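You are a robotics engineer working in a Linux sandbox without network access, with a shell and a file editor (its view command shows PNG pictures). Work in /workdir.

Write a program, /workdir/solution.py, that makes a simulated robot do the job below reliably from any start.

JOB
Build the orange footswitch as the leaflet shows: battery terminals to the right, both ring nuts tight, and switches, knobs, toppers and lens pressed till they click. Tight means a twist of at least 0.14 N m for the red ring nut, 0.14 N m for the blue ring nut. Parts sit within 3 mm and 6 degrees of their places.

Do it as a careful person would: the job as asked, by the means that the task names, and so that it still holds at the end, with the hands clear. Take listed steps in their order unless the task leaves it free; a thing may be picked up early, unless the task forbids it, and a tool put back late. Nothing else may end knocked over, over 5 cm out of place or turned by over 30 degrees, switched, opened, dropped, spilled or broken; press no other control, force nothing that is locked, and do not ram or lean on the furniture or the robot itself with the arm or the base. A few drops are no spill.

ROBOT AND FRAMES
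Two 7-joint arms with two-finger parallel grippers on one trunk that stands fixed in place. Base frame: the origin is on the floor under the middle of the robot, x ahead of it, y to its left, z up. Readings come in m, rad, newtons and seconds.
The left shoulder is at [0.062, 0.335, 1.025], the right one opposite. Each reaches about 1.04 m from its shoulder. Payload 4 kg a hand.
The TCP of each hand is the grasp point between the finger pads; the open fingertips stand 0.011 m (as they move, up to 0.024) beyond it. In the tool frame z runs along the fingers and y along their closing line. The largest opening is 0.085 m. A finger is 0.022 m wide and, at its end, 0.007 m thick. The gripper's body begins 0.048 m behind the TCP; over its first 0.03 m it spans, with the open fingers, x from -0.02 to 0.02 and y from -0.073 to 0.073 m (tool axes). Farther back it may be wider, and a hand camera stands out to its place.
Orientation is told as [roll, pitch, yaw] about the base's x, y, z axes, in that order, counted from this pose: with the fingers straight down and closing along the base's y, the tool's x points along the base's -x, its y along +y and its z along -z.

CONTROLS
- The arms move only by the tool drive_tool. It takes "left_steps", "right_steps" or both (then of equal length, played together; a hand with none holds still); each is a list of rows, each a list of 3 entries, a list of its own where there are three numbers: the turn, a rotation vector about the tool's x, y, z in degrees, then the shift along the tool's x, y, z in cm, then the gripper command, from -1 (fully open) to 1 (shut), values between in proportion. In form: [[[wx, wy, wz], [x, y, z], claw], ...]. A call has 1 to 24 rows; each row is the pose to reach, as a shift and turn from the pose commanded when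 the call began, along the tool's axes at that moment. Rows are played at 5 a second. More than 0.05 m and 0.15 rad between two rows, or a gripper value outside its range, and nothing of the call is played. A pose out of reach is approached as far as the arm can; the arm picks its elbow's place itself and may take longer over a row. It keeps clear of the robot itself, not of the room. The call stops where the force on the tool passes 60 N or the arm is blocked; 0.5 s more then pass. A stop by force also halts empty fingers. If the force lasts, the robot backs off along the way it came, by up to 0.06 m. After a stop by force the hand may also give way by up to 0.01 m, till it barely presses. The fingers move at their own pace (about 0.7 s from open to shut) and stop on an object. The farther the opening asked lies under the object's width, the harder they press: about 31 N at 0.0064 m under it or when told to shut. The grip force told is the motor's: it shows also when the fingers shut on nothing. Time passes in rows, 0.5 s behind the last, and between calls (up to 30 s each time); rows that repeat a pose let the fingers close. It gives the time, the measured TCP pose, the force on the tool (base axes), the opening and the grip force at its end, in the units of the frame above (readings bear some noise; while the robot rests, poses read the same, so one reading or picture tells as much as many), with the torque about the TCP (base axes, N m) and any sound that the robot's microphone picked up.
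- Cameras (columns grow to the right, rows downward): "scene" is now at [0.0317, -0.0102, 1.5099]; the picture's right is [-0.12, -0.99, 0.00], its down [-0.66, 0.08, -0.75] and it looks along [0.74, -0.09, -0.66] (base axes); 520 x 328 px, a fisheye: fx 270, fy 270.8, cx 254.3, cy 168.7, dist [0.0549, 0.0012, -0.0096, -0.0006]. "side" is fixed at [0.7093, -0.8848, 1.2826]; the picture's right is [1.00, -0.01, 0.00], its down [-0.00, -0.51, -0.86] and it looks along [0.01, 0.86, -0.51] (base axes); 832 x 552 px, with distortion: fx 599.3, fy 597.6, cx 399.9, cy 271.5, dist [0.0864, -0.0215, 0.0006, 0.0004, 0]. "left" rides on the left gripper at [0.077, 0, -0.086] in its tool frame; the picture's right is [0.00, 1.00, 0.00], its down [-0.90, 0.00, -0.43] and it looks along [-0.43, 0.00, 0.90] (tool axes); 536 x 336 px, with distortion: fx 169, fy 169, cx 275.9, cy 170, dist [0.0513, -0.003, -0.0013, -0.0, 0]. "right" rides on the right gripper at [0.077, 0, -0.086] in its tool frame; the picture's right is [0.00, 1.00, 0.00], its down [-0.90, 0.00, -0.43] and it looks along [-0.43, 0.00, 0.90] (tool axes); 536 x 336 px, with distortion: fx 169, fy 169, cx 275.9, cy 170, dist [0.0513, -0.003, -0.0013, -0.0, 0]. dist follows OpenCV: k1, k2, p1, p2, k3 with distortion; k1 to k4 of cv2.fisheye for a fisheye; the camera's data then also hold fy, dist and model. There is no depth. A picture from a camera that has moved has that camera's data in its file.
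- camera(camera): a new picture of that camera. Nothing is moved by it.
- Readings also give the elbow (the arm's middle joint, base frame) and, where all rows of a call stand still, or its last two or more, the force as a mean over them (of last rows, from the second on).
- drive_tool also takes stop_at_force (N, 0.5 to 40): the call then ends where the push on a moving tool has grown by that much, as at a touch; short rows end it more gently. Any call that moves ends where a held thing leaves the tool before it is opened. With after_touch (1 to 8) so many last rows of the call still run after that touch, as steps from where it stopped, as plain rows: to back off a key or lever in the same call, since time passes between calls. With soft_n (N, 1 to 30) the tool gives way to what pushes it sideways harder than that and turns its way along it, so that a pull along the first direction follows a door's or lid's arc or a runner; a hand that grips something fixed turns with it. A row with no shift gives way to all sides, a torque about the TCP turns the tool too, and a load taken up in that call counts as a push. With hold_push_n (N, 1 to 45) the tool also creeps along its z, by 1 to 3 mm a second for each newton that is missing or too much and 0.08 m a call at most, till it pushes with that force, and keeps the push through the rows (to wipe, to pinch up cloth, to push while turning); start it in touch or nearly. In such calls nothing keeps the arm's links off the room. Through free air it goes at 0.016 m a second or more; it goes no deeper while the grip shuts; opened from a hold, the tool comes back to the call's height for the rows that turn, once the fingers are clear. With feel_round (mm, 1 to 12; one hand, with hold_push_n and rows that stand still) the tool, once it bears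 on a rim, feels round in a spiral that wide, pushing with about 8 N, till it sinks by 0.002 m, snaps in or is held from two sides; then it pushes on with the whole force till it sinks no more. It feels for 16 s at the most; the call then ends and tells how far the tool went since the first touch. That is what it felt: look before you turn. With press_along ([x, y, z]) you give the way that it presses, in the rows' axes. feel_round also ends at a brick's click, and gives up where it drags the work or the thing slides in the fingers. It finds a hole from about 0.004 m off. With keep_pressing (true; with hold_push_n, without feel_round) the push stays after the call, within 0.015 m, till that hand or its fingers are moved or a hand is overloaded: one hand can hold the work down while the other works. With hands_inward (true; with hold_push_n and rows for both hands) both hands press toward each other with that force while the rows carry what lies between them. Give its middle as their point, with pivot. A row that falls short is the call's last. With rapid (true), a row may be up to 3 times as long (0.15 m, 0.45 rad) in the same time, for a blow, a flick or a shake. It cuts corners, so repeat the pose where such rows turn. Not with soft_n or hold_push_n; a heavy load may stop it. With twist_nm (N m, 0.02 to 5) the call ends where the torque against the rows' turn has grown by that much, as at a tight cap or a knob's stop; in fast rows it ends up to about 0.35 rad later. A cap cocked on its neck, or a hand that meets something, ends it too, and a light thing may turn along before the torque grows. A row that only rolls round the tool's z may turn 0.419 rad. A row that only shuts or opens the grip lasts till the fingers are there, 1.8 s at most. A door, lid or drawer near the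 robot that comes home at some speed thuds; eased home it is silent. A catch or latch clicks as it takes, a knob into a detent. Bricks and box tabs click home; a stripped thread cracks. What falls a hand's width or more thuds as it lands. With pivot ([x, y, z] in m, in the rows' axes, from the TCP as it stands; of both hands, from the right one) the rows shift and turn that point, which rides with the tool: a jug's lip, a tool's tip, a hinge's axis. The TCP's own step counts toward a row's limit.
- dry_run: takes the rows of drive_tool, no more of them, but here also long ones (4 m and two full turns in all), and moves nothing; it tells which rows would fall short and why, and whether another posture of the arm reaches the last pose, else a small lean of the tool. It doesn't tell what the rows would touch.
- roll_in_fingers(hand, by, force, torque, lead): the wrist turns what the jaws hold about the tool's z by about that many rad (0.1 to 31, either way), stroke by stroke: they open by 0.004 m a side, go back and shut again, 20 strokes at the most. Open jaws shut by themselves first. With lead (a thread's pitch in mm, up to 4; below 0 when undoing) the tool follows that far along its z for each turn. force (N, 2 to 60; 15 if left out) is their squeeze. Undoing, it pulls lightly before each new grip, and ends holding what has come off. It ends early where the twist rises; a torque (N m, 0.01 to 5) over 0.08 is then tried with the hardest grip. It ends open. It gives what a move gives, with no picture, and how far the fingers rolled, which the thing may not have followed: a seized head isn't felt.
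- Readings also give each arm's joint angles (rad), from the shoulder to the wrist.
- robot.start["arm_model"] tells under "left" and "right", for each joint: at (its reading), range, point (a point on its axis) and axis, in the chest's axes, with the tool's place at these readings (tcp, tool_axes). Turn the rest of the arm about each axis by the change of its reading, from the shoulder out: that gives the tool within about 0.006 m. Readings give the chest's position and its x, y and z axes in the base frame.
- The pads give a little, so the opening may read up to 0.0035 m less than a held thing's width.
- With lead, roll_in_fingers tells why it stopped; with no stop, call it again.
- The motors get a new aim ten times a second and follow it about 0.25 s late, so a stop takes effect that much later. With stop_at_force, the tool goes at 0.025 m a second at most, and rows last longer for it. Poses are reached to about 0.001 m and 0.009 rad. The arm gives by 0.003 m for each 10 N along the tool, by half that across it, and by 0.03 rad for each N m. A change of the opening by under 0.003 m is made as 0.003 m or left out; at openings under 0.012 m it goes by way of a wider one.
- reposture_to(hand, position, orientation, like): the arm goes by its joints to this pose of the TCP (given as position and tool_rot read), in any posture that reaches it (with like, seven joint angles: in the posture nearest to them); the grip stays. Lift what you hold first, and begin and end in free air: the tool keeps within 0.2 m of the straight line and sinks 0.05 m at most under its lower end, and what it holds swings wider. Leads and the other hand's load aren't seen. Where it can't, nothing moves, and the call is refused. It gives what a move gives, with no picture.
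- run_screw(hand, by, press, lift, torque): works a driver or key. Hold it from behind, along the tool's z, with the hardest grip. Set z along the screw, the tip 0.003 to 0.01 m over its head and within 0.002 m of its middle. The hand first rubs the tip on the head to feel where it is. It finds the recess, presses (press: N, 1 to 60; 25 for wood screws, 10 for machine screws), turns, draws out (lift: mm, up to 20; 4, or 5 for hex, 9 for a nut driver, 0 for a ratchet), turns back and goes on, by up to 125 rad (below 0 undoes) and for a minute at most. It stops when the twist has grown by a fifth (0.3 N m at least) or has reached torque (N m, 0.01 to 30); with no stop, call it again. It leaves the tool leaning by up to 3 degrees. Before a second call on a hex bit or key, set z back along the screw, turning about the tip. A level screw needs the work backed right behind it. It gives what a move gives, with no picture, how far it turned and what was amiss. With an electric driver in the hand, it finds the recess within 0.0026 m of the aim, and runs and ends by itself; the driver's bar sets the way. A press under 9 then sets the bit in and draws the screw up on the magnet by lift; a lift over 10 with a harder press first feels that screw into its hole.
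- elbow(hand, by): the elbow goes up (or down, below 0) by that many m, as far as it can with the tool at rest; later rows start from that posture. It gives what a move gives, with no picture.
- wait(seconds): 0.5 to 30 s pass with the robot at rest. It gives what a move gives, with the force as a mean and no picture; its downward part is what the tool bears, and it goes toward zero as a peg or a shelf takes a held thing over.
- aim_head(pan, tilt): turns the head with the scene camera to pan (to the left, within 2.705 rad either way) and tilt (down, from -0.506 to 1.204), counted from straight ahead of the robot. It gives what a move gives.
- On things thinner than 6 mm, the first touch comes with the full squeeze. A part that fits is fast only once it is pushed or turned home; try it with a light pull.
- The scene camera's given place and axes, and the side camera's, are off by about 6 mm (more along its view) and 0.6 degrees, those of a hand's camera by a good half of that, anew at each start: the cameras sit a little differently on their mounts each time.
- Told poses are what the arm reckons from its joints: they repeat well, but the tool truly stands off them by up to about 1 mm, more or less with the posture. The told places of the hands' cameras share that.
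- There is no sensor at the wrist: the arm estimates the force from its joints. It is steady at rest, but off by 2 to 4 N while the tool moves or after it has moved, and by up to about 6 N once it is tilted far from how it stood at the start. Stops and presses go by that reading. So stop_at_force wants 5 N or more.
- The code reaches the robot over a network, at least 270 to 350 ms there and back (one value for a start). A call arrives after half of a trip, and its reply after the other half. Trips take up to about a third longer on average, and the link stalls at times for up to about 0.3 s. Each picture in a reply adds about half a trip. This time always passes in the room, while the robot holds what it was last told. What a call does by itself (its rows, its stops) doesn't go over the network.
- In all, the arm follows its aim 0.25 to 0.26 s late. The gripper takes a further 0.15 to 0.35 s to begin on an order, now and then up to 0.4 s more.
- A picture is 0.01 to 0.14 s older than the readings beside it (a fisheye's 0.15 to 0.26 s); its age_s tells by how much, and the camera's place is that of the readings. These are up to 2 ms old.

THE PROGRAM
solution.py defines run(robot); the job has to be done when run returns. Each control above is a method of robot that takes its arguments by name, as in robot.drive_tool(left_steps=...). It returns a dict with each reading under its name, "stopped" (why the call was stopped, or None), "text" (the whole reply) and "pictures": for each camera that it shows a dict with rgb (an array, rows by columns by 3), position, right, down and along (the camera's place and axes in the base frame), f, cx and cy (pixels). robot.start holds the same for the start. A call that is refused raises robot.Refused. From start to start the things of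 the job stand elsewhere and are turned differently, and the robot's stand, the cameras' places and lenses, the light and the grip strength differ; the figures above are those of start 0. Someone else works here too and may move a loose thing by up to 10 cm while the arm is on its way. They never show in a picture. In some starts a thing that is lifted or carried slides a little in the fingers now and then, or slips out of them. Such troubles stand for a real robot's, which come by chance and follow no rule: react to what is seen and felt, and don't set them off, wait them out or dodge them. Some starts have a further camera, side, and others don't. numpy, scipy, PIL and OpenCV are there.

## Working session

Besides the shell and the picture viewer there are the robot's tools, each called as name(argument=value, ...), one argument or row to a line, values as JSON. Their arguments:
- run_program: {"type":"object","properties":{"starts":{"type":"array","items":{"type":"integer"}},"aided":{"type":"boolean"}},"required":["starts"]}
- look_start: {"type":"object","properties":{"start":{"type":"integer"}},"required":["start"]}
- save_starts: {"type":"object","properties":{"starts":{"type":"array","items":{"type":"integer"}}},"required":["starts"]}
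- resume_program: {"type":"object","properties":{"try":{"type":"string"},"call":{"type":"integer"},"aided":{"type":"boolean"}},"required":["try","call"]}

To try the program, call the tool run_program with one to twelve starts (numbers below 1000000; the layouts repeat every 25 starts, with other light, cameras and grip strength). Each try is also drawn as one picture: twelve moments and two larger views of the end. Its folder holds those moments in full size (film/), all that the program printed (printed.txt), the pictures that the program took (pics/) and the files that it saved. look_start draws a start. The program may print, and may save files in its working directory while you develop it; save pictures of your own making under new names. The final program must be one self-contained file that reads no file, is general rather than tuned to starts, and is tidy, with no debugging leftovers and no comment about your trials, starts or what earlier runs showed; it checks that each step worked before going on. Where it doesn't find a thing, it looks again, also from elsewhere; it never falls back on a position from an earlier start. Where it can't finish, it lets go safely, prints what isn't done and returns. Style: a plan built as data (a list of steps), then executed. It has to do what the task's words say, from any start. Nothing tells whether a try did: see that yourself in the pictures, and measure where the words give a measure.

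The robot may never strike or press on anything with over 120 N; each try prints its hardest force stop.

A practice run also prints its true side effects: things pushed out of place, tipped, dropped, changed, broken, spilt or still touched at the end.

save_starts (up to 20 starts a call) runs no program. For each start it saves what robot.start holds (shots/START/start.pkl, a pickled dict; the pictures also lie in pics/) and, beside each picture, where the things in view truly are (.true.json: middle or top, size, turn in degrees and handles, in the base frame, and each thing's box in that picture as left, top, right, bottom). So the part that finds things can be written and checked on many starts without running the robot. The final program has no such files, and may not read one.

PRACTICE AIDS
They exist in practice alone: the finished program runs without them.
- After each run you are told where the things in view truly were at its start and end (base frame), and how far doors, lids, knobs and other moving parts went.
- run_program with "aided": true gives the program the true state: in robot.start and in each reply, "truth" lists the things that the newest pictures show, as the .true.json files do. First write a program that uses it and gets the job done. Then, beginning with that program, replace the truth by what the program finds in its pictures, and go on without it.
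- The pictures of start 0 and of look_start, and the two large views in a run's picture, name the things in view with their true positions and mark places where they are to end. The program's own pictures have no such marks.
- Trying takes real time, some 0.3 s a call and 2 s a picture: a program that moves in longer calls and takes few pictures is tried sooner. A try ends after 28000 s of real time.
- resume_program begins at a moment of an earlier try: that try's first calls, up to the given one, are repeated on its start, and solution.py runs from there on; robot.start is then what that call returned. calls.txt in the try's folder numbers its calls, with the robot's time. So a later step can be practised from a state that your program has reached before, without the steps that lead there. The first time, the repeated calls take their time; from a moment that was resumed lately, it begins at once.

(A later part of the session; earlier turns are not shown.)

```bash
cd /workdir/dev; cat src/30_arm.py src/10_base.py
```

```text
# ------------------------------------------------------------------ the arms

FINGERS_DOWN = np.diag([-1.0, 1.0, -1.0])
UPPER_ARM, FOREARM, WRIST_TO_TCP = 0.4208, 0.3144, 0.3095
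WORK_REACH, TRAVEL_REACH = 0.728, 0.733
# The room to the left of the plate: how far off the wall is, and the nearest corner of the shelf on it.
WALL, SHELF = 0.74, np.array([0.22, 0.51, 1.33])
# The push that makes a part click (N).
PUSH = 37
# The ring nuts: their thread's pitch and length, and the twist they get (N m), safely over the 0.14 asked for.
PITCH, THREAD, TWIST = 1 * MM, 6.5 * MM, 0.25


def tool_axes(yaw):
    """Axes of a tool with its fingers down; at a yaw of zero its camera is on the robot's side."""
    return turn(yaw * EZ) @ FINGERS_DOWN


def approach(T):
    """The way out for open fingers: upward, but along the pads."""
    return unit(EZ - T[2, 1] * T[:3, 1])


def between(start, goal, step, turns=0):
    """Tool poses on the straight way from start to goal, with so many full turns added to its roll."""
    lean, shift = swing(start[:3, 2], goal[:3, 2]), goal[:3, 3] - start[:3, 3]
    roll = heading((turn(lean) @ start[:3, :3]).T @ goal[:3, 0]) + 2 * np.pi * turns
    count = int(np.ceil(max(np.linalg.norm(shift) / step, np.hypot(np.linalg.norm(lean), roll) / 0.14, 1)))
    return [pose(start[:3, 3] + f * shift, turn(f * lean) @ start[:3, :3] @ turn(f * roll * EZ))
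            for f in np.arange(1, count + 1) / count]


class Setback(Exception):
    """Something didn't go as planned; the step may be tried again."""


class Link:
    """The robot, its latest readings, and whether the last telling sound was that of a part clicking home."""

    def __init__(self, robot):
        self.robot, self.readings, self.clicked = robot, dict(robot.start), False

    def call(self, control, **arguments):
        try:
            reply = getattr(self.robot, control)(**arguments)
        except self.robot.Refused as refusal:
            raise Setback(f"a call was refused: {refusal}") from refusal
        self.readings.update(reply)
        for sound in re.findall("click|snap|pop", " ".join(re.findall("heard:.*", reply["text"]))):
            self.clicked = sound != "pop"
        return reply


class Load:
    """A thing in the fingers: its pose in the tool frame, its width when it sits square between the pads,
    and the tool's pose where it was taken. `sag` is the room that it gets in case it swings down in the grip."""

    def __init__(self, thing, held, width, origin):
        self.thing, self.held, self.width, self.origin = thing, held, width, origin
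        self.sag = 0.5 * max(thing.kind.radius - 0.02, 0)


class Arm:
    """One arm. Its poses are those that its camera's data imply, which the readings miss by `bias`.

    `aim` is the pose last commanded, and `plate` is where this arm sees the plate.
    """

    def __init__(self, link, hand):
        self.link, self.hand, self.side = link, hand, 1 if hand == "left" else -1
        self.camera, self.plate = Camera(), pose([0.7, 0, BENCH_HEIGHT])
        self.shoulder = np.array(link.readings["chest position"]) + [0.060, 0.330 * self.side, 0]
        self.bias = np.zeros(3)
        self.aim, self.opening, self.load, self.parked, self.home = self.tool, self.width, None, False, None

    def read(self, name):
        return self.link.readings[f"{self.hand}_{name}"]

    @property
    def tool(self):
        R = Rotation.from_euler("xyz", self.read("tool_rot")).as_matrix() @ FINGERS_DOWN
        return pose(self.read("position") + self.bias, R)

    @property
    def width(self):
        return float(self.read("width"))

    @property
    def roll(self):
        """The last joint's angle, growing with the tool's yaw."""
        return -self.side * self.read("joint angles")[6]

    def posture(self, T):
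        """For tool poses T and a raised elbow: the elbow, the wrist, and the last joint's angle."""
        wrist = T[..., :3, 3] - WRIST_TO_TCP * T[..., :3, 2]
        far = np.linalg.norm(wrist - self.shoulder, axis=-1, keepdims=True)
        out = (wrist - self.shoulder) / far
        cos = np.clip((UPPER_ARM ** 2 + far ** 2 - FOREARM ** 2) / (2 * UPPER_ARM * far), -1, 1)
        elbow = self.shoulder + UPPER_ARM * (cos * out + np.sqrt(1 - cos ** 2) * unit(EZ - out * out[..., 2:]))
        forearm = wrist - elbow
        return elbow, wrist, np.arctan2((forearm * T[..., :3, 1]).sum(-1), (forearm * T[..., :3, 0]).sum(-1))

    def reaches(self, T, reach=WORK_REACH):
        """Whether the arm can work at these poses, clear of its limits, the room and the other arm."""
        elbow, wrist, roll = self.posture(T)
        far, forearm, z = np.linalg.norm(wrist - self.shoulder, axis=-1), unit(wrist - elbow), T[..., :3, 2]
        straight = (forearm * z).sum(-1)
        folded = (unit(np.cross(np.cross(elbow - self.shoulder, forearm), forearm)) * z).sum(-1)
        to_shelf = np.linalg.norm(np.maximum((elbow - SHELF - self.plate[1, 3] * EY) * [1, -1, -1], 0), axis=-1)
        aside = wrist[..., 1] - self.plate[1, 3]
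        return ((far < reach) & (far > 0.42) & (straight < 0.92) & (straight > -0.3) & (folded > -0.1)
                & (abs(roll) < 2.65) & (to_shelf > 0.13) & (aside < WALL - 0.13) & (self.side * aside > -0.2))

    def within_reach(self, T, reach=TRAVEL_REACH):
        """T, drawn toward the shoulder as far as needed."""
        span = T[:3, 3] - WRIST_TO_TCP * T[:3, 2] - self.shoulder
        level = np.hypot(*span[:2])
        excess = level - np.sqrt(max(reach ** 2 - span[2] ** 2, 0.04))
        return shifted(T, -max(excess, 0) / level * span * [1, 1, 0])

    def route(self, start, goal, step):
        """Poses from the present posture to the goal, rolling the way round that the last joint allows."""
        path = between(start, goal, step)
        joint = np.unwrap(self.posture(np.array([start] + path))[2])
        end = joint[-1] + 2 * np.pi * np.round((self.roll - joint[0]) / (2 * np.pi))
        if abs(end) < np.pi or abs(joint[-1] - joint[0]) < 0.3:
            return path
        return between(start, goal, step, np.sign(end))

    def play(self, path, opening=None, late=0, **options):
        """Plays the poses as rows, with a new opening `late` rows on. Returns why the arm stopped early, or None."""
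        for done in range(0, len(path), 22):
            rows, back = [], inv(self.aim)
            for n, T in enumerate(path[done:done + 22], done):
                if opening is not None and n >= late:
                    self.opening = opening
                step, claw = back @ T, float(np.clip(1 - 2 * self.opening / 0.0853, -1, 1))
                rows.append([(turn_of(step[:3, :3]) / DEG).tolist(), (100 * step[:3, 3]).tolist(), claw])
            reply = self.link.call("drive_tool", **{f"{self.hand}_steps": rows}, **options)
            stopped = reply["stopped"] or "".join(re.findall("out of reach.*", reply["text"]))
            self.aim = self.on_line(self.aim, T) if "row's line" in stopped else self.tool if stopped else T
            if self.load and (self.width < self.load.width - 4 * MM or "left the tool" in stopped):
                raise Setback(f"the {self.load.thing.name} slipped in the fingers")
            if stopped:
                return stopped
        return None

    def on_line(self, start, goal):
        """The pose on the straight way from start to goal that the tool has got to."""
        way = unit(goal[:3, 3] - start[:3, 3])
        return shifted(start, way * (way @ (self.tool - start)[:3, 3]))

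    def move(self, path, opening=None, settle=0, late=0):
        """Moves through free air, and learns from where the tool ends how it follows its aim."""
        before, path = self.aim, [self.within_reach(T) for T in path]
        stopped = self.play(path + [path[-1]] * settle, opening, late)
        if stopped:
            raise Setback(f"the {self.hand} arm was stopped: {stopped}")
        miss = np.r_[self.tool[:3, 3] - self.aim[:3, 3], turn_of(self.tool[:3, :3] @ self.aim[:3, :3].T)]
        turned = np.linalg.norm(turn_of(before[:3, :3] @ self.aim[:3, :3].T)) > 2 * DEG
        trust = [0.4 if np.linalg.norm(miss[:3]) < 1.5 * MM else 0.9] * 3
        trust += [0.9 if np.linalg.norm(miss[3:]) > 0.014 else 0.3 * turned] * 3
        self.aim = nudged(self.aim, miss * trust)

    def sweep(self, path, opening, late):
        """A long move. Turning a leaning tool makes the elbow wander, so it is brought back up on the way."""
        done, wander = 0, 0.0
        self.raise_elbow()
        for n, (a, b) in enumerate(zip(path, path[1:-1]), 1):
            wander += np.linalg.norm(turn_of(a[:3, :3].T @ b[:3, :3])) * np.hypot(*b[:2, 2])
            if wander > 0.5:
                self.move(path[done:n + 1], opening, late=late - done)
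                self.raise_elbow()
                done, wander = n, 0.0
        self.move(path[done:], opening, settle=2, late=late - done)
        self.raise_elbow()

    def go(self, goal, opening=None, settle=0, step=0.045):
        self.move(self.route(self.aim, goal, step), opening, settle)

    def rise(self, distance):
        """Goes up slowly, along the pads, and gives up if something holds the hand back."""
        goal = self.within_reach(shifted(self.aim, distance * approach(self.aim)))
        if self.play(between(self.aim, goal, 5 * MM), stop_at_force=20):
            raise Setback(f"the {self.hand} hand is held back")

    def touch(self, goal, force, beyond=0.0, step=2.5 * MM):
        """Moves to the goal, and `beyond` under it, till it pushes with this force. Ends without a push,
        and returns how far the tool stays over the goal. An early stop counts only if it happens again."""
        for _ in range(2):
            stopped = self.play(between(self.aim, shifted(goal, -beyond * EZ), step), stop_at_force=force)
            if not stopped or self.tool[2, 3] - goal[2, 3] < 4 * MM:
                break
        if not stopped and self.tool[2, 3] - self.aim[2, 3] > 2 * MM:
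            self.play([shifted(self.aim, (self.tool[2, 3] - self.aim[2, 3] - MM) * EZ)] * 2)
        return self.tool[2, 3] - goal[2, 3]

    def push(self):
        self.touch(self.aim, PUSH, 0.016, 1.5 * MM)

    def feel_round(self, force):
        """Pushes down while feeling round for a way in."""
        self.play([self.aim] * 8, hold_push_n=force, feel_round=3, press_along=(-self.aim[2, :3]).tolist())

    def turn_nut(self, by):
        """Rolls a nut along its thread, till it is tight at most. Returns whether the twist got that high."""
        reply = self.link.call("roll_in_fingers", hand=self.hand, by=by, force=15, torque=TWIST,
                               lead=float(np.sign(by)) * PITCH / MM)
        self.aim = self.tool
        return "torque asked for" in (reply["stopped"] or "")

    def grip(self, opening):
        self.play([self.aim], opening)
        return self.width

    def raise_elbow(self):
        """Brings the elbow back up where it has wandered sideways."""
        if np.linalg.norm(self.posture(self.tool)[0] - self.read("elbow")) > 0.05:
            goal = self.aim
            self.link.call("elbow", hand=self.hand, by=0.2)
            self.aim = self.tool
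            self.go(goal)

    def unrolled(self, by):
        """The aim, rolled toward the middle of the last joint's range."""
        return self.aim @ spun(by * np.sign(self.roll))

    def note_home(self):
        """Notes the present posture, with the tool a little higher, as one to come back to."""
        self.home = {"position": (self.read("position") + 0.09 * EZ).tolist(),
                     "orientation": list(self.read("tool_rot")), "like": list(self.read("joint angles"))}

    def unwind(self):
        """Goes home by the joints if the wrist has turned over or run against its end."""
        if abs(self.roll) > 3.03 or self.read("joint angles")[5] < 0:
            print("unwind", self.read("joint angles"))  #DBG
            high = shifted(self.unrolled(0.6), (self.home["position"][2] - self.aim[2, 3]) * EZ)
            self.play(between(self.aim, self.within_reach(high), 0.03))
            self.link.call("reposture_to", hand=self.hand, **self.home)
            self.aim = self.tool

    def look(self):
        view = View(self.link.call("camera", camera=self.hand)["pictures"][self.hand], self.camera, self.width)
        miss = view.tool[:3, 3] - self.tool[:3, 3]
        self.bias = self.bias + 0.7 * miss
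        self.aim = shifted(self.aim, 0.7 * miss)
        return view

    def camera_over(self, point, yaw, height):
        """The tool pose that has the camera this high over the point."""
        R = tool_axes(yaw)
        return self.within_reach(pose(point + height * EZ - R @ MOUNT[:3, 3], R), WORK_REACH)
"""Builds the orange footswitch with two arms and their hand cameras.

make_plan() lists the leaflet's steps and Builder carries them out. For each part it fits a model to
close pictures, plans a grip (by way of the board if the part has to be turned or handed on), mounts
the part, and checks the result: by sight if it is laid, by its click if it is pressed, and by twist and
height if it is screwed down.
"""
import collections
import functools
import itertools
import re

import cv2
import numpy as np
from scipy.optimize import linear_sum_assignment, linprog
from scipy.spatial import ConvexHull
from scipy.spatial.transform import Rotation

# ------------------------------------------------------------------ geometry

MM = 0.001
DEG = np.pi / 180
EX, EY, EZ = np.eye(3)
HANDS = ("left", "right")


def first(pair):
    return pair[0]


def unit(v):
    return np.asarray(v, float) / (np.linalg.norm(v, axis=-1, keepdims=True) + 1e-12)


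def turn(w):
    """Rotation matrix of a rotation vector."""
    return cv2.Rodrigues(np.asarray(w, float))[0]


def turn_of(R):
    return Rotation.from_matrix(R).as_rotvec()


def angle(a, b):
    return float(np.arccos(np.clip(unit(a) @ unit(b), -1, 1)))


def wrap(a, period=2 * np.pi):
    return (a + period / 2) % period - period / 2


def swing(a, b):
    """Rotation vector of the shortest turn from direction a to direction b."""
    axis = np.cross(a, b)
    if np.linalg.norm(axis) < 1e-9:
        axis = np.cross(a, EX if abs(unit(a)[0]) < 0.9 else EY)
    return unit(axis) * angle(a, b)


def pose(p=(0, 0, 0), R=None):
    T = np.eye(4)
    T[:3, 3] = p
    if R is not None:
        T[:3, :3] = R
    return T


def inv(T):
    return pose(-T[:3, :3].T @ T[:3, 3], T[:3, :3].T)


def apply(T, X):
    return np.asarray(X) @ T[:3, :3].T + T[:3, 3]


def shifted(T, d):
    return pose(T[:3, 3] + d, T[:3, :3])


def nudged(T, x):
    """T shifted by x[:3] and turned about its own origin by x[3:6], both in the outer frame."""
    return pose(T[:3, 3] + x[:3], turn(x[3:6]) @ T[:3, :3])


def spun(a):
    return pose(R=turn(a * EZ))


def heading(v):
    return float(np.arctan2(v[1], v[0]))


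def box(x, y, z):
    """Corners of a box; each side is a length or a (from, to) pair, in mm."""
    spans = [s if np.ndim(s) else (-s / 2, s / 2) for s in (x, y, z)]
    return np.array(list(itertools.product(*spans)), float) * MM


def barrel(*rings, at=(0, 0), sides=24):
    """Corners of a body of revolution about z; each ring is (diameter, height), in mm."""
    a = np.arange(sides) * 2 * np.pi / sides
    return np.vstack([np.c_[at[0] + d / 2 * np.cos(a), at[1] + d / 2 * np.sin(a), np.full(sides, z)]
                      for d, z in rings]) * MM


def skin(corners, spacing):
    """Points on the surface of a convex body, about `spacing` apart."""
    points = [corners]
    for a, b, c in corners[ConvexHull(corners).simplices]:
        n = int(np.ceil(np.linalg.norm([b - a, c - a, c - b], axis=1).max() / spacing * 1.5))
        u, v = np.array([(i, j) for i in range(n + 1) for j in range(n + 1 - i)]).T[..., None] / n
        points.append(a + u * (b - a) + v * (c - a))
    points = np.vstack(points)
    return points[np.unique(np.round(points / spacing), axis=0, return_index=True)[1]]
```

```bash
cd /workdir/dev; cat src/50_plan.py src/60_bench.py
```

```text
# ------------------------------------------------------------------ the plan

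class Step:
    """A step of the leaflet: the `action` ("lay", "press" or "screw") that mounts a part.

    `place` is where the part's foot ends, in mm in the plate's frame, and `entry` how much higher it
    first meets its seat. `hides` is the earlier step whose part lies loose under this one.
    """

    def __init__(self, action, name, handling, place, entry, hides=None):
        self.action, self.thing, self.handling = action, Thing(name, handling.kind), handling
        self.place, self.entry, self.hides = np.array(place) * MM, entry * MM, hides
        self.setbacks = 0

    def seat(self, plate):
        return plate @ pose(self.place + self.thing.kind.middle * EZ)


def make_plan():
    battery = Handling(BATTERY, [(EY, 26), (EX, 49), (EZ, 17)], 4, slack=7)
    switches = {colour: Handling(switch(colour), [(EY, 20)], 7) for colour in BUSHINGS}
    card = Handling(CARD, [(EY, 44)], -5)
    cover = Handling(COVER, [(EY, 57)], 12, (0, 7, 14, 22, 32, 42, 52))
    washer = Handling(WASHER, [(EY, 27)], -6.5, (0, 7, 14), slack=9)
    nuts = {colour: Handling(nut(colour), [(EY, 24)], 1.5) for colour in BUSHINGS}
    knob = Handling(KNOB, [(EY, 19)], 4)
    toppers = {colour: Handling(topper(colour), [(EY, 22)], 3) for colour in BUSHINGS}
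    lens = Handling(LENS, [(EY, 12)], 2.5, drop=5)
    lay_battery = Step("lay", "battery", battery, (0, 0, 3.5), 10)
    lay_card = Step("lay", "card", card, (0, 0, 24), 8, hides=lay_battery)
    return [
        lay_battery,
        *[Step("press", f"{c} switch", switches[c], (*at, 16.5), 6) for c, at in BUSHINGS.items()],
        lay_card,
        Step("lay", "cover", cover, (0, 0, 3.5), 64, hides=lay_card),
        *[Step("lay", "washer", washer, (*at, 43), 24) for at in BUSHINGS.values()],
        *[Step("screw", f"{c} ring nut", nuts[c], (*at, 52), 15) for c, at in BUSHINGS.items()],
        *[Step("press", "knob", knob, (*at, 44), 13) for at in SHAFTS],
        *[Step("press", f"{c} topper", toppers[c], (*at, 58), 9) for c, at in BUSHINGS.items()],
        Step("press", "lens", lens, (*LED, 43), 9),
    ]


# ------------------------------------------------------------------ looking and getting about

class Bench:
    """Both arms at the bench: how they move over it and what they see on it."""

    def __init__(self, robot, things):
        self.link, self.things, self.scene = Link(robot), things, None
        self.arms = [Arm(self.link, hand) for hand in HANDS]

    def get_ready(self):
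        """Brings the hands over the bench, finds the plate, calibrates the cameras and surveys the parts."""
        for arm in self.arms:
            arm.go(pose([0.64, np.clip(arm.aim[1, 3], -0.35, 0.15), 0.95], arm.unrolled(0.2)[:3, :3]))
        for arm in self.arms:
            arm.go(pose([0.66, arm.side * 0.27, 0.91], tool_axes(np.pi)))
            arm.raise_elbow()
            arm.note_home()
        plate, views = self.seek_plate(), []
        for arm in self.arms[::-1]:
            arm.plate = plate
            seen = self.view_plate(arm) + self.view_side(arm)
            arm.camera.mount, arm.plate, share = calibrate(seen, plate)
            print("calib", arm.hand, round(share, 2), arm.plate[:3, 3], round(np.degrees(heading(arm.plate[:3, 0])), 2))  #DBG
            if share < 0.4:
                raise Setback(f"the {arm.hand} camera doesn't show the plate clearly")
            arm.go(self.parking(arm))
            arm.parked = True
            views += seen
        both = sum(arm.plate for arm in self.arms)
        self.scene = Scene(pose(both[:3, 3] / 2, turn(heading(both[:3, 0]) * EZ)), self.things)
        self.scene.find_cloth(views)
        self.scene.search(views)
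        for t in self.things: print(t.name, t.pose is not None and brief(t.pose))  #DBG

    def seek_plate(self):
        for arm in self.arms[::-1]:
            home = arm.aim
            for x, aside in itertools.product((0.74, 0.62), (0.08, 0.28)):
                arm.go(arm.camera_over(np.array([x, arm.side * aside, BENCH_HEIGHT]), np.pi, 0.22), settle=1)
                plate = find_plate(arm.look())
                if plate is not None:
                    return plate
            arm.go(home)
        raise Setback("the plate isn't to be seen")

    def view_plate(self, arm):
        views, outward = [], np.pi - arm.side * np.pi / 2
        for x, aside, yaw, opening in ((0, 0.05, -outward, 0.05), (0.025, 0, np.pi, 0.025), (0, 0.03, outward, WIDEST)):
            arm.go(arm.camera_over(arm.plate[:3, 3] + [x, arm.side * aside, 0], yaw, 0.175), opening, settle=2)
            views.append(arm.look())
        return views

    def view_side(self, arm):
        """Pictures of the arm's half of the bench."""
        views = []
        for x, aside in ((0.065, 0.12), (-0.075, 0.21), (0.065, 0.30), (-0.055, 0.39)):
            goal = arm.camera_over(arm.plate[:3, 3] + [x, arm.side * aside, 0], np.pi - arm.side * np.pi / 2, 0.205)
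            if self.scene:
                self.travel(arm, goal, WIDEST)
            else:
                arm.go(goal, WIDEST, settle=1)
            views.append(arm.look())
        return views

    @staticmethod
    def parking(arm):
        return pose(arm.plate[:3, 3] + [-0.015, arm.side * 0.4, 0.135], tool_axes(np.pi))

    def park(self, arm):
        if not arm.parked:
            self.fly(arm, self.parking(arm))
            arm.parked = True

    def travel(self, arm, goal, opening=None):
        """Takes the arm to a pose, once the other one is out of the way."""
        for other in self.arms:
            if other is not arm:
                self.park(other)
        arm.parked = False
        self.fly(arm, goal, opening)

    def fly(self, arm, goal, opening=None):
        """Goes up, over all that is or may be on the bench, and down, swinging out no farther than needed."""
        arm.unwind()
        points, step, margin = gripper_points(40, 85), 0.045, 0.012
        if arm.load:
            points = np.vstack([points, apply(arm.load.held, arm.load.thing.kind.skin[::5])])
            step, margin = 0.03, margin + arm.load.sag
        farthest = max(0.88, *(apply(T, points)[:, 0].max() for T in (arm.aim, goal)))

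        def across(height):
            a, b = (shifted(T, max(height - T[2, 3], 0) * EZ) for T in (arm.aim, goal))
            return [shifted(T, min(farthest - apply(T, points)[:, 0].max(), 0) * EX)
                    for T in [a] + arm.route(a, b, step)]

        path = across(0)
        dense = np.array([shifted(a, f * (b - a)[:3, 3]) for a, b in zip(path, path[1:]) for f in (0, 0.33, 0.67)]
                         + [goal])
        tallest = max((X[:, 2].max() for X in self.scene.bodies(t for t in self.things if not t.mounted)), default=0)
        far = np.linalg.norm((goal - arm.aim)[:2, 3]) > 0.1
        rise = overlap(dense, points, self.scene.clutter(tallest * far)) + margin
        ascent = []
        if rise.max() > 0:
            path = across((dense[:, 2, 3] + rise)[rise > 0].max())
            ascent = between(arm.aim, path[0], step)
            path += path[-1:] + between(path[-1], goal, step)
        arm.sweep(ascent + path, opening, len(ascent))

    def vantage(self, arm, point, earlier, side, floor):
        """A tool pose over the `floor` that shows the point closely and at a slant: from the given `side`
        (a direction, or zero), and from another side than the earlier views."""
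        axes = [turn(-lean * DEG * EY) @ tool_axes(yaw * DEG) for lean in (0, 20, 40) for yaw in range(0, 360, 15)]
        rays = [MOUNT[:3, :3] @ [0, np.sin(a), np.cos(a)] for a in np.radians([-20, -5, 7])]
        options = [(pose(point - R @ (MOUNT[:3, 3] + far * ray), R), R @ ray, far)
                   for R, ray, far in itertools.product(axes, rays, (0.135, 0.15, 0.17, 0.2, 0.24, 0.3))]
        T, ray, far = (np.array(column) for column in zip(*options))
        line = point - ray[:, None] * np.arange(0.04, 0.13, 0.01)[:, None]
        cost = far / 0.01 + 0.5 * abs(arm.posture(T)[2] - arm.roll) + 12 * (1 + T[:, 2, 2])
        cost += 10 * (self.scene.cloth.at(line) > line[..., 2]).any(1) + 12 * abs(np.arccos(-ray[:, 2]) - 0.55)
        cost += 20 * (ray * side).sum(1)
        for view in earlier:
            cost += 12 * np.clip(1 - np.arccos(np.clip(ray @ unit(point - view.eye[:3, 3]), -1, 1)) / 0.75, 0, 1)
        fits = arm.reaches(T) & (ray[:, 2] < -0.55)
        fits[fits] = overlap(T[fits], gripper_points(85), self.scene.clutter(floor)) < -0.012
        if not fits.any():
            raise Setback(f"the {arm.hand} hand can't get a view of {point.round(2)}")
        return T[np.where(fits, cost, np.inf).argmin()]

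    def nearest_arm(self, point):
        return self.arms[0] if point[1] > 0 else self.arms[1]

    def view_point(self, arm, point, earlier=(), side=0, floor=0.0):
        self.travel(arm, self.vantage(arm, point, earlier, side, floor), WIDEST)
        return arm.look()

    def see_plate(self, arm, view):
        """Follows the plate, which has some play in its jig: by the sockets, or by the cover once that is on."""
        cover = [t for t in self.things if t.mounted and t.kind is COVER]
        kind, place = (LID, inv(self.scene.plate) @ cover[0].pose) if cover else (PLATE, np.eye(4))
        front = self.scene.bodies(t for t in self.things if t.mounted
                                  and (t.pose[2, 3] > self.scene.level + 0.04 or not cover))
        if arm.load:
            front += [apply(view.tool @ arm.load.held, piece.corners) for piece in arm.load.thing.kind.pieces]
        free = view.free & ~view.paint(front, inv(view.eye), 1)

        def moved(plate, x):
            return nudged(plate, [x[0], x[1], 0, 0, 0, x[2]])

        x, share = fit(lambda x: [Sight(view, kind, inv(view.eye) @ moved(arm.plate, x) @ place, free)],  #DBG
                       [MM, MM, 0.01], (4, 3, 2), 12)  #DBG
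        print("plate", (x[:2] / MM).round(1), round(x[2] / DEG, 2), round(share, 2)); NOTE("plate", view, kind, moved(arm.plate, x) @ place, free)  #DBG
        x, _ = fit(lambda x: [Sight(view, kind, inv(view.eye) @ moved(arm.plate, x) @ place, free)],
                   [MM, MM, 0.01], (4, 3, 2), 12)
        for each in self.arms:
            each.plate = moved(each.plate, x)

    def survey(self):
        """Looks over the whole bench anew, for all parts that are still loose."""
        views = []
        for arm in sorted(self.arms, key=lambda arm: arm.parked):
            views += [self.view_point(arm, arm.plate[:3, 3] + [0, arm.side * 0.05, 0.04])] + self.view_side(arm)
        for thing in self.things:
            if not thing.mounted:
                thing.forget()
        self.scene.search(views)
        for t in self.things: t.mounted or print("  survey", t.name, t.pose is not None and brief(t.pose))  #DBG

    def seek(self, thing):
        """Looks at one part of the bench after another, beginning where the thing last was, till it is found."""
        centre = self.scene.plate[:3, 3]
        trace = centre if thing.trace is None else np.r_[thing.trace[:2], self.scene.level]
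        points = [centre + [x, y, 0] for x in (-0.14, 0, 0.14) for y in np.linspace(-0.48, 0.48, 7)]
        views = []
        for point in [trace, trace] + sorted(points, key=lambda point: np.linalg.norm(point - trace)):
            floor = self.scene.level + 0.075 * (abs(point[1] - centre[1]) > 0.3)
            views = views[-1:] + [self.view_point(self.nearest_arm(point), point, views[-1:], floor=floor)]
            self.scene.search(views)
            print("seek", thing.name, point.round(2), thing.pose is not None and brief(thing.pose))  #DBG
            if thing.pose is not None:
                return
        raise Setback(f"the {thing.name} isn't to be found")

    def examine(self, thing, arm):
        """Looks closely at where the thing was, from more sides if it lies oddly or its pose is in doubt.
        Returns whether it is still there."""
        scene, was = self.scene, thing.pose[:3, 3]
        support, views = scene.support(thing), []
        for count in (2, 3, 4):
            point = thing.pose[:3, 3]
            while len(views) < count:
                views.append(self.view_point(arm, point, views))
            (value, P), *rivals = scene.rank_poses(thing, point, views, support)
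            print("examine", thing.name, len(views), round(value, 2), P is not None and brief(P)); P is not None and [NOTE("exam", q.view, thing, P, q.free) for q in scene.witness(thing, point, views)(P)]; TRUE(thing, P)  #DBG
            if value < 0.3:
                break
            thing.pose = P
            usual = value > 0.78 and P[2, 2] > -0.1 and abs(P[2, :3]).max() > 0.998
            in_doubt = any(other > value - 0.04 and thing.kind.apart(P, Q) > 1 for other, Q in rivals)
            if not in_doubt and (usual or count > 2):
                break
        if value > FOUND - 0.1:
            thing.views = views
            return np.linalg.norm(P[:2, 3] - was[:2]) < 0.03
        scene.mirages.append((thing.kind, was))
        thing.forget()
        scene.search(views)
        return False

    def find_top(self, battery, arm):
        """Tells the battery's top from its bottom, which looks the same, by where its wide terminal is."""
        view = self.view_point(arm, apply(battery.pose, WIDE_TERMINAL[0] * EX), side=battery.pose[:3, 0])

        def greenness(P):
            red, green, blue = view.sample(view.project(apply(P, WIDE_TERMINAL))[None])[0].T
            return np.mean((green - red) / (red + green + blue + 0.1))

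        print("top", greenness(battery.pose), greenness(battery.pose @ pose(R=turn(np.pi * EX)))); NOTE("term", view, battery, battery.pose, view.free)  #DBG
        battery.pose = min(battery.pose, battery.pose @ pose(R=turn(np.pi * EX)), key=greenness)

    def locate(self, thing, arm=None):
        """Makes sure where the thing lies now, as this arm sees it if it is still there."""
        for _ in range(5):
            if thing.pose is None:
                self.seek(thing)
            arm = arm or self.nearest_arm(thing.pose[:3, 3])
            if self.examine(thing, arm):
                if thing.kind is BATTERY and thing.pose[2, 2] < 0.7:
                    self.find_top(thing, arm)
                return
            arm = None
        raise Setback(f"the {thing.name} isn't to be made out")
```

```bash
cd /workdir/dev; cat src/70_porter.py src/80_builder.py src/90_main.py
```

```text
# ------------------------------------------------------------------ taking parts and putting them down

ASKEW = 10 * DEG


class Porter(Bench):
    """Takes parts and puts them down. `shunned` are the tool poses that went wrong with the part at hand."""

    def __init__(self, robot, things):
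        super().__init__(robot, things)
        self.shunned = []

    @staticmethod
    def span(kind, held):
        """How far a thing in this pose in the tool frame reaches toward each pad."""
        x, y, z = apply(held, kind.skin).T
        y = y[(abs(x) < 0.014) & (z < 0.026)]
        return np.array([y.min(initial=0), y.max(initial=0)])

    def opening_for(self, thing, T):
        """How far to open the fingers round the thing, and the tool pose T raised as that asks for."""
        girth, hard = 2 * abs(self.span(thing.kind, inv(T) @ thing.pose)).max(), self.scene.obstacles(thing)
        openings = [min(round(girth / MM + spare), 85) for spare in SPARES]
        rises, near = (np.maximum([overlap(T[None], gripper_points(opening), relief)[0] for opening in openings], 0)
                       for relief in (hard, hard.widened(2)))
        n = np.argmin(near + 2 * rises - np.array(SPARES) * 0.1 * MM)
        return openings[n] * MM, shifted(T, min(rises[n], 3 * MM) * approach(T))

    @staticmethod
    def clearance(thing, T, opening):
        """How far the tool has to rise from T for its fingertips to be well over the thing."""
        top = apply(thing.pose, thing.kind.corners)[:, 2].max()
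        return max(top + 8 * MM - apply(T, finger_bodies(opening)[0])[:, 2].min(), 0.012)

    def centre_load(self, arm):
        """Follows how the pads push the held thing: to their middle, and square to them as far as its width shows."""
        load, kind = arm.load, arm.load.thing.kind
        y, excess = load.held[1, :3], arm.width - load.width
        axis = unit(y * [1, 1, 0]) if kind.spins == 24 else np.round(y / abs(y).max() * 0.51)
        kept = excess / max(np.ptp(self.span(kind, load.held)) - load.width, excess) if excess > MM else 0
        load.held = nudged(load.held, np.r_[0, 0, 0, (1 - kept) * swing(load.held[:3, :3] @ axis, EY)])
        load.held[1, 3] -= self.span(kind, load.held).mean() if kept else load.held[1, 3]

    def last_look(self, arm, thing):
        """How the thing's pose has to be corrected, or None if it isn't there any more."""
        view, point = arm.look(), thing.pose[:3, 3]
        views = [view] + [v for v in thing.views if v.camera is arm.camera]
        P = slide(thing.pose, self.scene.witness(thing, point, views, 2))
        value = score(self.scene.witness(thing, point, [view])(P))
        print("hover", round(value, 2), brief(P), ((P - thing.pose)[:3, 3] / MM).round(1)); [NOTE("hover", q.view, thing, P, q.free) for q in self.scene.witness(thing, point, [view])(P)]  #DBG
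        if value < 0.2 or np.linalg.norm(P[:3, 3] - point) > 5 * MM:
            return None
        round_and_upright = thing.kind.spins == 24 and abs(P[2, 2]) > 0.9
        return pose(P[:3, 3] - point) if round_and_upright else P @ inv(thing.pose)

    def pick(self, thing, move, seen=True):
        """Takes the thing, after a last look if it has been `seen` where it lies.

        Returns whether that went as planned. If not, the hand is empty and clear of the thing.
        """
        arm = move.arm
        opening, T = self.opening_for(thing, move.pick)
        over = self.clearance(thing, T, opening)
        self.travel(arm, shifted(T, max(over + 4 * MM, 0.025) * approach(T)), max(opening, 0.045))
        correction = self.last_look(arm, thing) if seen else np.eye(4)
        if correction is None:
            return False
        thing.pose, T = correction @ thing.pose, correction @ T
        arm.go(shifted(T, over * approach(T)), opening, settle=2)
        top = apply(thing.pose, thing.kind.pieces[0].corners)[:, 2].max()
        depth = top - apply(T, finger_bodies(opening)[0])[:, 2].min()
        if arm.touch(T, 10, 3 * MM * (depth < 3 * MM), 5 * MM) > max(0.4 * depth, 3 * MM):
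            arm.rise(over)
            raise Setback(f"the fingers met something at the {thing.name}")
        T, square = arm.tool, (move.width + 1) * MM
        held = inv(T) @ thing.pose
        if not square - 5 * MM < arm.grip(0) < max(square, np.ptp(self.span(thing.kind, held))) + 2.5 * MM:
            print("wrong width", round(arm.width / MM, 1))  #DBG
            arm.grip(max(opening, arm.width + 5 * MM))
            arm.rise(over)
            return False
        arm.load = Load(thing, held, min(arm.width, square), T)
        self.centre_load(arm)
        print("grip", round(arm.width / MM, 1), np.degrees(turn_of(arm.load.held[:3, :3] @ held[:3, :3].T)).round(1), (arm.load.held - held)[:3, 3].round(4) / MM)  #DBG
        thing.forget()
        return True

    def see_load(self, arm):
        """Finds how the thing sits in the fingers now, where a long one may have swung down. Returns the view."""
        load, view = arm.load, arm.look()
        self.centre_load(arm)
        free = self.scene.unhidden(view, load.thing, apply(view.tool, load.held[:3, 3]))

        def sights(held):
            return [Sight(view, load.thing.kind, inv(arm.camera.mount) @ held, free)]

        def refined(held, handicap):
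            spread = [MM, 0.5 * MM, 2 * MM, 0.01, 0.04, 0.01]
            x, share = fit(lambda x: sights(nudged(held, x)), spread, (9, 6, 4, 3, 3), 16)
            return score(sights(nudged(held, x))) + 0.4 * share - handicap, nudged(held, x)

        results = [refined(load.held, 0)]
        if load.thing.kind.radius > 0.05:
            pivot, down = pose((tip_depth(arm.width) - 0.008) * EZ), -view.tool[2, :3] * [1, 0, 1]
            swung = [shifted(pivot @ pose(R=turn(by * DEG * EY)) @ inv(pivot) @ load.held, sunk * MM * down)
                     for by in range(-42, 43, 6) for sunk in (0, 4, 8)]
            results.append(refined(max(swung, key=lambda held: score(sights(held))), 0.12))
        was = load.held  #DBG
        load.held = max(results, key=first)[1]
        print("in hand", round(score(sights(was)), 2), round(score(sights(load.held)), 2), ((load.held - was)[:3, 3] / MM).round(1), np.degrees(turn_of(load.held[:3, :3] @ was[:3, :3].T)).round(1), round(arm.width / MM, 1), np.array([r[0] for r in results]).round(2)); NOTE("held", view, load.thing, load.held, free)  #DBG
        return view

    @staticmethod
    def tool_for(load, goal, near):
        """The tool pose nearest to `near` that has the held thing at the goal."""
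        T, spins = goal @ inv(load.held), load.thing.kind.spins
        spin = turn_of(goal[:3, :3].T @ near[:3, :3] @ T[:3, :3].T @ goal[:3, :3])[2]
        return goal @ spun(spin - wrap(spin, 2 * np.pi / spins) * (spins < 24)) @ inv(load.held)

    def let_go(self, arm):
        """Opens the fingers a little and draws them out. The thing is taken to lie where it was held."""
        load, arm.load = arm.load, None
        load.thing.pose = arm.tool @ load.held
        opening, _ = self.opening_for(load.thing, arm.tool)
        arm.grip(max(opening, arm.width + 4 * MM))
        arm.rise(self.clearance(load.thing, arm.aim, opening))

    def put_down(self, arm, goal, planned):
        """Stands the held thing on the board in the goal pose, with the tool about as planned.
        If it hangs askew, the board levels it."""
        load = arm.load
        print("stop", brief(planned, True))  #DBG
        self.shunned.append(planned)
        self.travel(arm, shifted(planned, (0.025 + load.sag) * EZ))
        self.see_load(arm)
        T, force = self.tool_for(load, goal, planned), 6
        if angle(T[:3, 2], planned[:3, 2]) > ASKEW:
            T, force = planned, 15
        else:
            arm.go(shifted(T, 0.02 * EZ))
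        if arm.touch(T, force, 4 * MM, 3 * MM) > 8 * MM + 0.2 * load.sag:
            raise Setback(f"something is in the way of putting the {load.thing.name} down")
        self.shunned.pop()
        self.let_go(arm)
        load.thing.pose[2, 3] = self.scene.level - load.thing.kind.lowest(load.thing.pose[:3, :3])

    @staticmethod
    def fingertips_at(arm, point, yaw, opening):
        """The tool pose that has the fingertips at the point, leaning as little as the arm's reach allows."""
        outward = unit((point - arm.shoulder) * [1, 1, 0])
        for lean in (0, 1, 2, 4, 8, 14, 22, 32, 42, 52):
            R = turn(lean * DEG * np.cross(outward, EZ)) @ tool_axes(yaw)
            T = pose(point - tip_depth(opening) * R[:, 2], R)
            if arm.reaches(T):
                return T
        raise Setback(f"the {arm.hand} hand doesn't reach {point.round(2)}")

    def drag(self, thing):
        """Draws a thing that no grip fits toward the open board, with shut fingertips pressed on its top."""
        middle, body = thing.pose[:3, 3], thing.bodies()[0]
        aside = (middle - self.scene.plate[:3, 3]) * [1, 1, 0]
        way = -EX if aside[0] > 0.1 else unit(aside)
        behind = np.clip(((middle - body) @ way).max() - 6 * MM, 0, 0.025)
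        point = np.r_[(middle - behind * way)[:2], body[:, 2].max()]
        arm = self.nearest_arm(point)
        T = self.fingertips_at(arm, point, np.pi, 0)
        print("drag", brief(T, True))  #DBG
        if overlap(T[None], gripper_points(0), self.scene.obstacles(thing))[0] < 2 * MM:
            self.travel(arm, shifted(T, 0.03 * EZ), 0)
            if arm.touch(T, 6, 0.02) < 0.012:
                pressed = shifted(arm.aim, -1.5 * MM * EZ)
                arm.play([pressed] + between(pressed, shifted(pressed, 0.045 * way), 5 * MM), stop_at_force=25)
            arm.rise(0.03)

    def free_hands(self):
        """Puts what is still held back where it was taken from, and notes where a thing was lost."""
        for arm in self.arms:
            if arm.load and self.link.clicked:
                self.let_go(arm)
            elif arm.load:
                load, arm.load = arm.load, None
                load.thing.trace = arm.tool[:3, 3]
                load.width = min(load.width, arm.grip(0))
                if load.width > MM:
                    arm.load = load
                    way = inv(arm.tool) @ load.origin
                    if np.linalg.norm(way[:3, 3]) > 0.02 or np.linalg.norm(turn_of(way[:3, :3])) > ASKEW:
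                        self.travel(arm, shifted(load.origin, (0.03 + load.sag) * EZ))
                    arm.touch(load.origin, 10, 3 * MM)
                    self.let_go(arm)


# ------------------------------------------------------------------ mounting the parts

ATTEMPTS = 8


class Builder(Porter):
    """Carries out the steps of the plan."""

    def bring(self, step):
        """Gets the part into a grip in which it can be mounted and returns that move, or None if the part
        turns out to have fallen onto its seat. A part that was mounted in vain is taken off first."""
        thing, seat, arm = step.thing, step.seat(self.scene.plate), None
        for _ in range(8):
            loose, thing.mounted = not thing.mounted, False
            if loose:
                self.locate(thing, arm)
                if np.linalg.norm((thing.pose - seat)[:3, 3]) < 4 * MM and thing.kind.apart(thing.pose, seat) < ASKEW:
                    return None
            planner = Planner(self.scene, self.arms, step, self.shunned)
            move = planner.first_move(straight=loose)
            if move is None:
                self.drag(thing)
                raise Setback(f"no grip fits the {thing.name} where it lies")
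            if move.place is not None and step.hides and not self.sits_right(step.hides):
                if not self.carry_out(step.hides):
                    raise Setback(f"the {step.hides.thing.name} under it is out of place")
                continue
            print("move", move.arm.hand, brief(move.pick, True), move.place is not None and brief(move.place, True))  #DBG
            arm = move.arm
            self.shunned.append(move.pick)
            if self.pick(thing, move, seen=loose):
                self.shunned.pop()
                arm.rise(0.015 + (0 if loose else step.entry))
                if move.place is not None:
                    return move
                self.put_down(arm, *planner.stop_for(arm))
        raise Setback(f"the {thing.name} couldn't be got into a good grip")

    def insert(self, step, move):
        """Lowers the held part onto its seat, and gives it a firm push if it is one that clicks."""
        arm, load, T, clicks = move.arm, move.arm.load, move.place, step.action == "press"
        for _ in range(3):
            T = self.tool_for(load, step.seat(arm.plate), T)
            self.travel(arm, shifted(T, min(step.entry + 0.045, 0.09) * EZ))
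            self.see_plate(arm, self.see_load(arm))
            T = self.tool_for(load, step.seat(arm.plate), T)
            above = shifted(T, (step.entry + 5 * MM) * EZ)
            if np.linalg.norm(arm.within_reach(above) - above) > MM or angle(T[:3, 2], move.place[:3, 2]) > ASKEW:
                break
            arm.go(above, settle=1)
            fingers = overlap(T[None], gripper_points(round(arm.width / MM)), self.scene.obstacles())[0]
            allowed = max(fingers, 0) + 4 * MM
            state = lambda tag: print(tag, ((inv(step.seat(arm.plate)) @ arm.tool @ load.held)[:3, 3] / MM).round(1), "allowed", round(allowed / MM, 1), np.round(arm.read("contact_force"), 1), self.link.clicked)  #DBG
            state("above")  #DBG
            if arm.touch(T, 7, 8 * MM) > allowed:
                state("rim")  #DBG
                arm.feel_round(PUSH if clicks else 10)
            state("touch")  #DBG
            if clicks and self.link.clicked:
                return
            if arm.tool[2, 3] - T[2, 3] < allowed:
                if clicks:
                    arm.push()
                    state("push")  #DBG
                return
            arm.rise(above[2, 3] - arm.aim[2, 3])
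        self.shunned += [load.origin, move.place]
        raise Setback(f"the {step.thing.name} doesn't go onto its seat")

    def place(self, step):
        """Puts the part on its seat and lets go of it."""
        move = self.bring(step)
        if move:
            self.insert(step, move)
            self.let_go(move.arm)
        step.thing.pose, step.thing.mounted = step.seat(self.scene.plate), True

    def arm_for(self, step):
        """The arm at work, if it reaches the part's seat with its fingers straight down; else the nearer one."""
        T = pose(step.seat(self.scene.plate)[:3, 3] + 0.04 * EZ, tool_axes(np.pi))
        return min(self.arms, key=lambda arm: (not arm.reaches(T), arm.parked, np.linalg.norm(T[:3, 3] - arm.shoulder)))

    def sits_right(self, step):
        """Whether pictures, from a second side if need be, show the part on its seat."""
        thing, arm, views = step.thing, min(self.arms, key=lambda arm: arm.parked), []
        for _ in range(2):
            views.append(self.view_point(arm, thing.pose[:3, 3], views))
            if thing.kind is not COVER:
                self.see_plate(arm, views[-1])
            seat = step.seat(arm.plate)
            sights = self.scene.witness(thing, seat[:3, 3], views)
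            x, _ = fit(lambda x: sights(nudged(seat, x)), [4 * MM] * 3 + [0.07] * 3, (6, 4, 3, 2), 30)
            there, best = score(sights(seat)), score(sights(nudged(seat, x)))
            print("mounted", round(there, 2), round(best, 2), (x[:3] / MM).round(1), np.degrees(x[3:]).round(1)); [NOTE("mounted", q.view, thing, nudged(seat, x), q.free) for q in sights(seat)]; TRUE(thing, seat)  #DBG
            near = np.linalg.norm(x[:3]) < 3 * MM and thing.kind.apart(seat, nudged(seat, x)) < 6 * DEG
            if max(there, best) > max(0.4, score(sights(seat @ spun(np.pi))) - 0.05) and (near or there > best - 0.08):
                return True
        return False

    def press_on_top(self, step):
        """Presses on the part with shut fingers."""
        arm, top = self.arm_for(step), step.thing.kind.corners[:, 2].max()
        T = self.fingertips_at(arm, apply(step.seat(arm.plate), top * EZ), np.pi - arm.side * np.pi / 2, 0)
        self.travel(arm, shifted(T, 0.015 * EZ), 0)
        arm.touch(T, 7, 4 * MM)
        print("thumb", round((arm.tool - T)[2, 3] / MM, 1))  #DBG
        arm.push()
        print("thumb", round((arm.tool - T)[2, 3] / MM, 1), self.link.clicked)  #DBG
        arm.rise(0.015)

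    def tighten(self, step):
        """Turns a ring nut down. Returns whether it is tight: the twist has risen, and it is at the thread's end."""
        arm, height, gap, twisted = self.arm_for(step), 2 * step.thing.kind.middle, np.inf, False
        yaw = np.pi + heading(step.thing.pose[:3, 3] - arm.shoulder) + 1.0

        def tool_at(z, opening):
            foot = apply(arm.plate, step.place - THREAD * EZ)
            return self.fingertips_at(arm, foot + z * EZ, yaw, opening)

        self.travel(arm, shifted(tool_at(height, 0.015), 0.025 * EZ), 0.034)
        self.see_plate(arm, arm.look())
        for _ in range(6):
            top, before = tool_at(height, 0.015), gap
            arm.go(shifted(top, (min(gap, THREAD + 5 * MM) + 5 * MM) * EZ), 0.015, settle=3)
            gap = arm.touch(top, 6, 4 * MM, 1.5 * MM)
            arm.rise(5 * MM)
            print("nut", round(gap / MM, 1), twisted); TRUE(step.thing, step.thing.pose)  #DBG
            if twisted and gap < 2.5 * MM:
                return True
            if gap > THREAD + 5 * MM or not twisted and gap > max(before - MM, 2.5 * MM):
                break
            way = np.clip(gap + MM, 2 * MM, 4.5 * MM)
            arm.grip(0.034)
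            arm.touch(tool_at(max(gap, way) + 1.5 * MM, 0.024), 10)
            if twisted:
                arm.turn_nut(-np.pi)
                arm.grip(0.034)
            twisted = arm.turn_nut(2 * np.pi * way / PITCH)
            arm.grip(0.034)
            arm.rise(height + 5 * MM)
        return False

    def lay(self, step):
        if not (step.thing.mounted and self.sits_right(step)):
            self.place(step)
            if not self.sits_right(step):
                raise Setback(f"the {step.thing.name} doesn't sit right")

    def press(self, step):
        if not self.link.clicked:
            self.place(step)
        for _ in range(2):
            if not self.link.clicked:
                self.press_on_top(step)
        if not self.link.clicked:
            raise Setback(f"the {step.thing.name} hasn't clicked")
        step.thing.pose, step.thing.mounted = step.seat(self.scene.plate), True

    def screw(self, step):
        if not step.thing.mounted:
            self.lay(step)
        if not self.tighten(step):
            self.place(step)
            raise Setback(f"the {step.thing.name} didn't run down its thread")
        step.thing.pose = shifted(step.seat(self.scene.plate), -THREAD * EZ)

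    def carry_out(self, step):
        """Does a step, with a new look at everything after each setback. Returns whether it is done."""
        self.link.clicked, self.shunned = False, []
        while step.setbacks < ATTEMPTS:
            try:
                if self.scene is None:
                    self.get_ready()
                elif step.setbacks:
                    self.free_hands()
                    self.survey()
                self.scene.mirages = []
                getattr(self, step.action)(step)
                return True
            except Exception as setback:
                step.setbacks += 1
                print(f"Setback with the {step.thing.name}: {setback}")
                isinstance(setback, Setback) or print(traceback.format_exc())  #DBG
        return False

    def withdraw(self):
        """Lets go safely and takes the hands clear of the work."""
        for _ in range(3):
            try:
                self.free_hands()
                for arm in self.arms if self.scene else ():
                    self.park(arm)
                return
            except Exception as setback:
                print(f"Setback while withdrawing: {setback}")


def run(robot):
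    plan = make_plan()
    builder = Builder(robot, [step.thing for step in plan])
    while plan and builder.carry_out(plan[0]):
        plan.pop(0)
    builder.withdraw()
    if plan:
        print("Not done:", ", ".join(f"{step.action} the {step.thing.name}" for step in plan))
    else:
        print("The footswitch is built.")
```

View /workdir/runs/037_start11002/film.png

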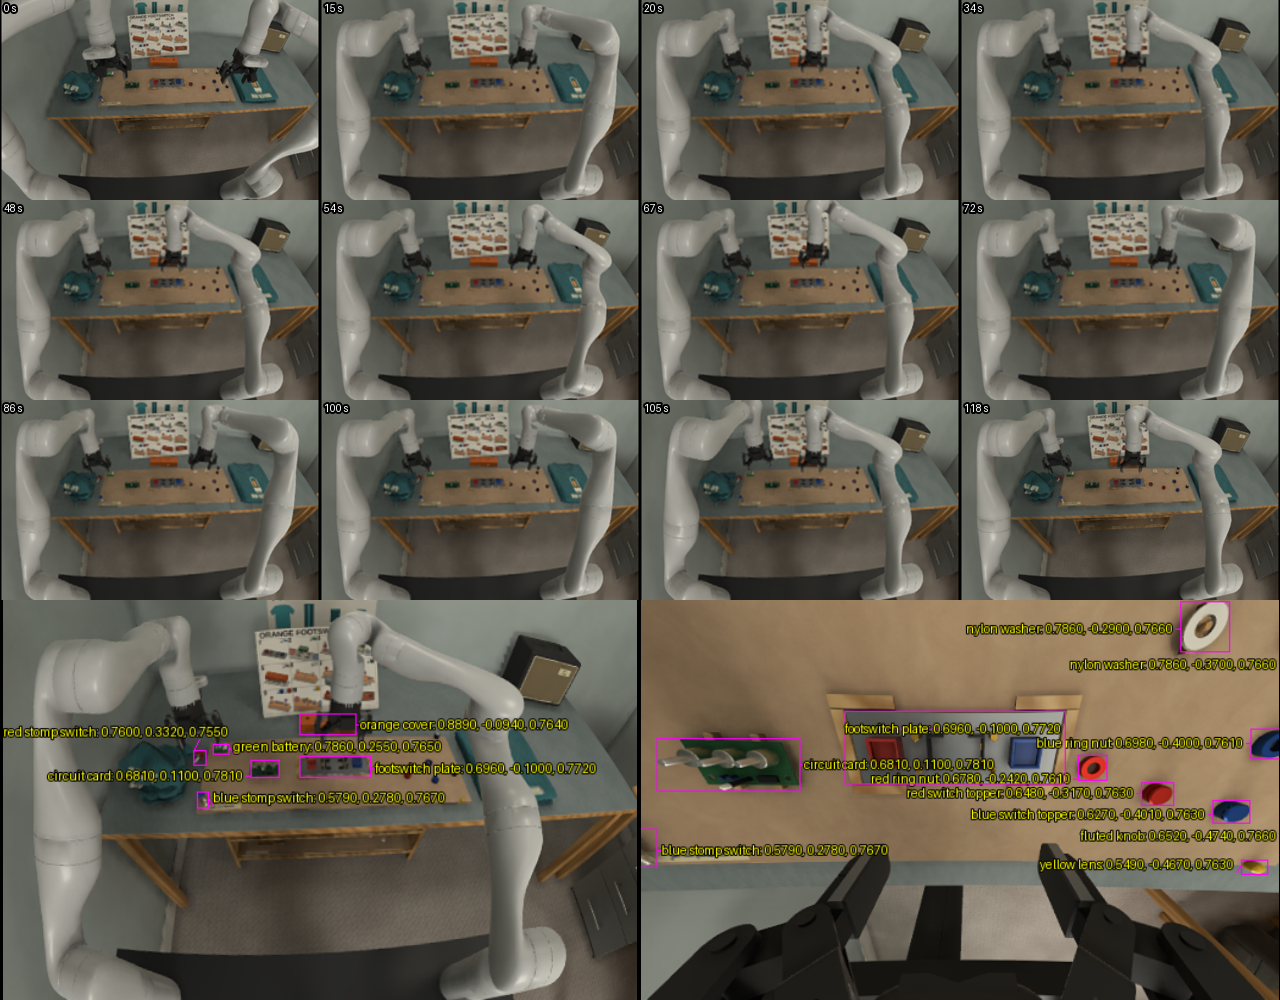

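save_starts(
  starts=[11002,11003],
)

```text
shots/11002: start.pkl, pics/000_scene.true.json, pics/000_right.true.json, pics/000_left.true.json, pics/000_side.true.json
shots/11003: start.pkl, pics/000_scene.true.json, pics/000_right.true.json, pics/000_left.true.json, pics/000_side.true.json
```

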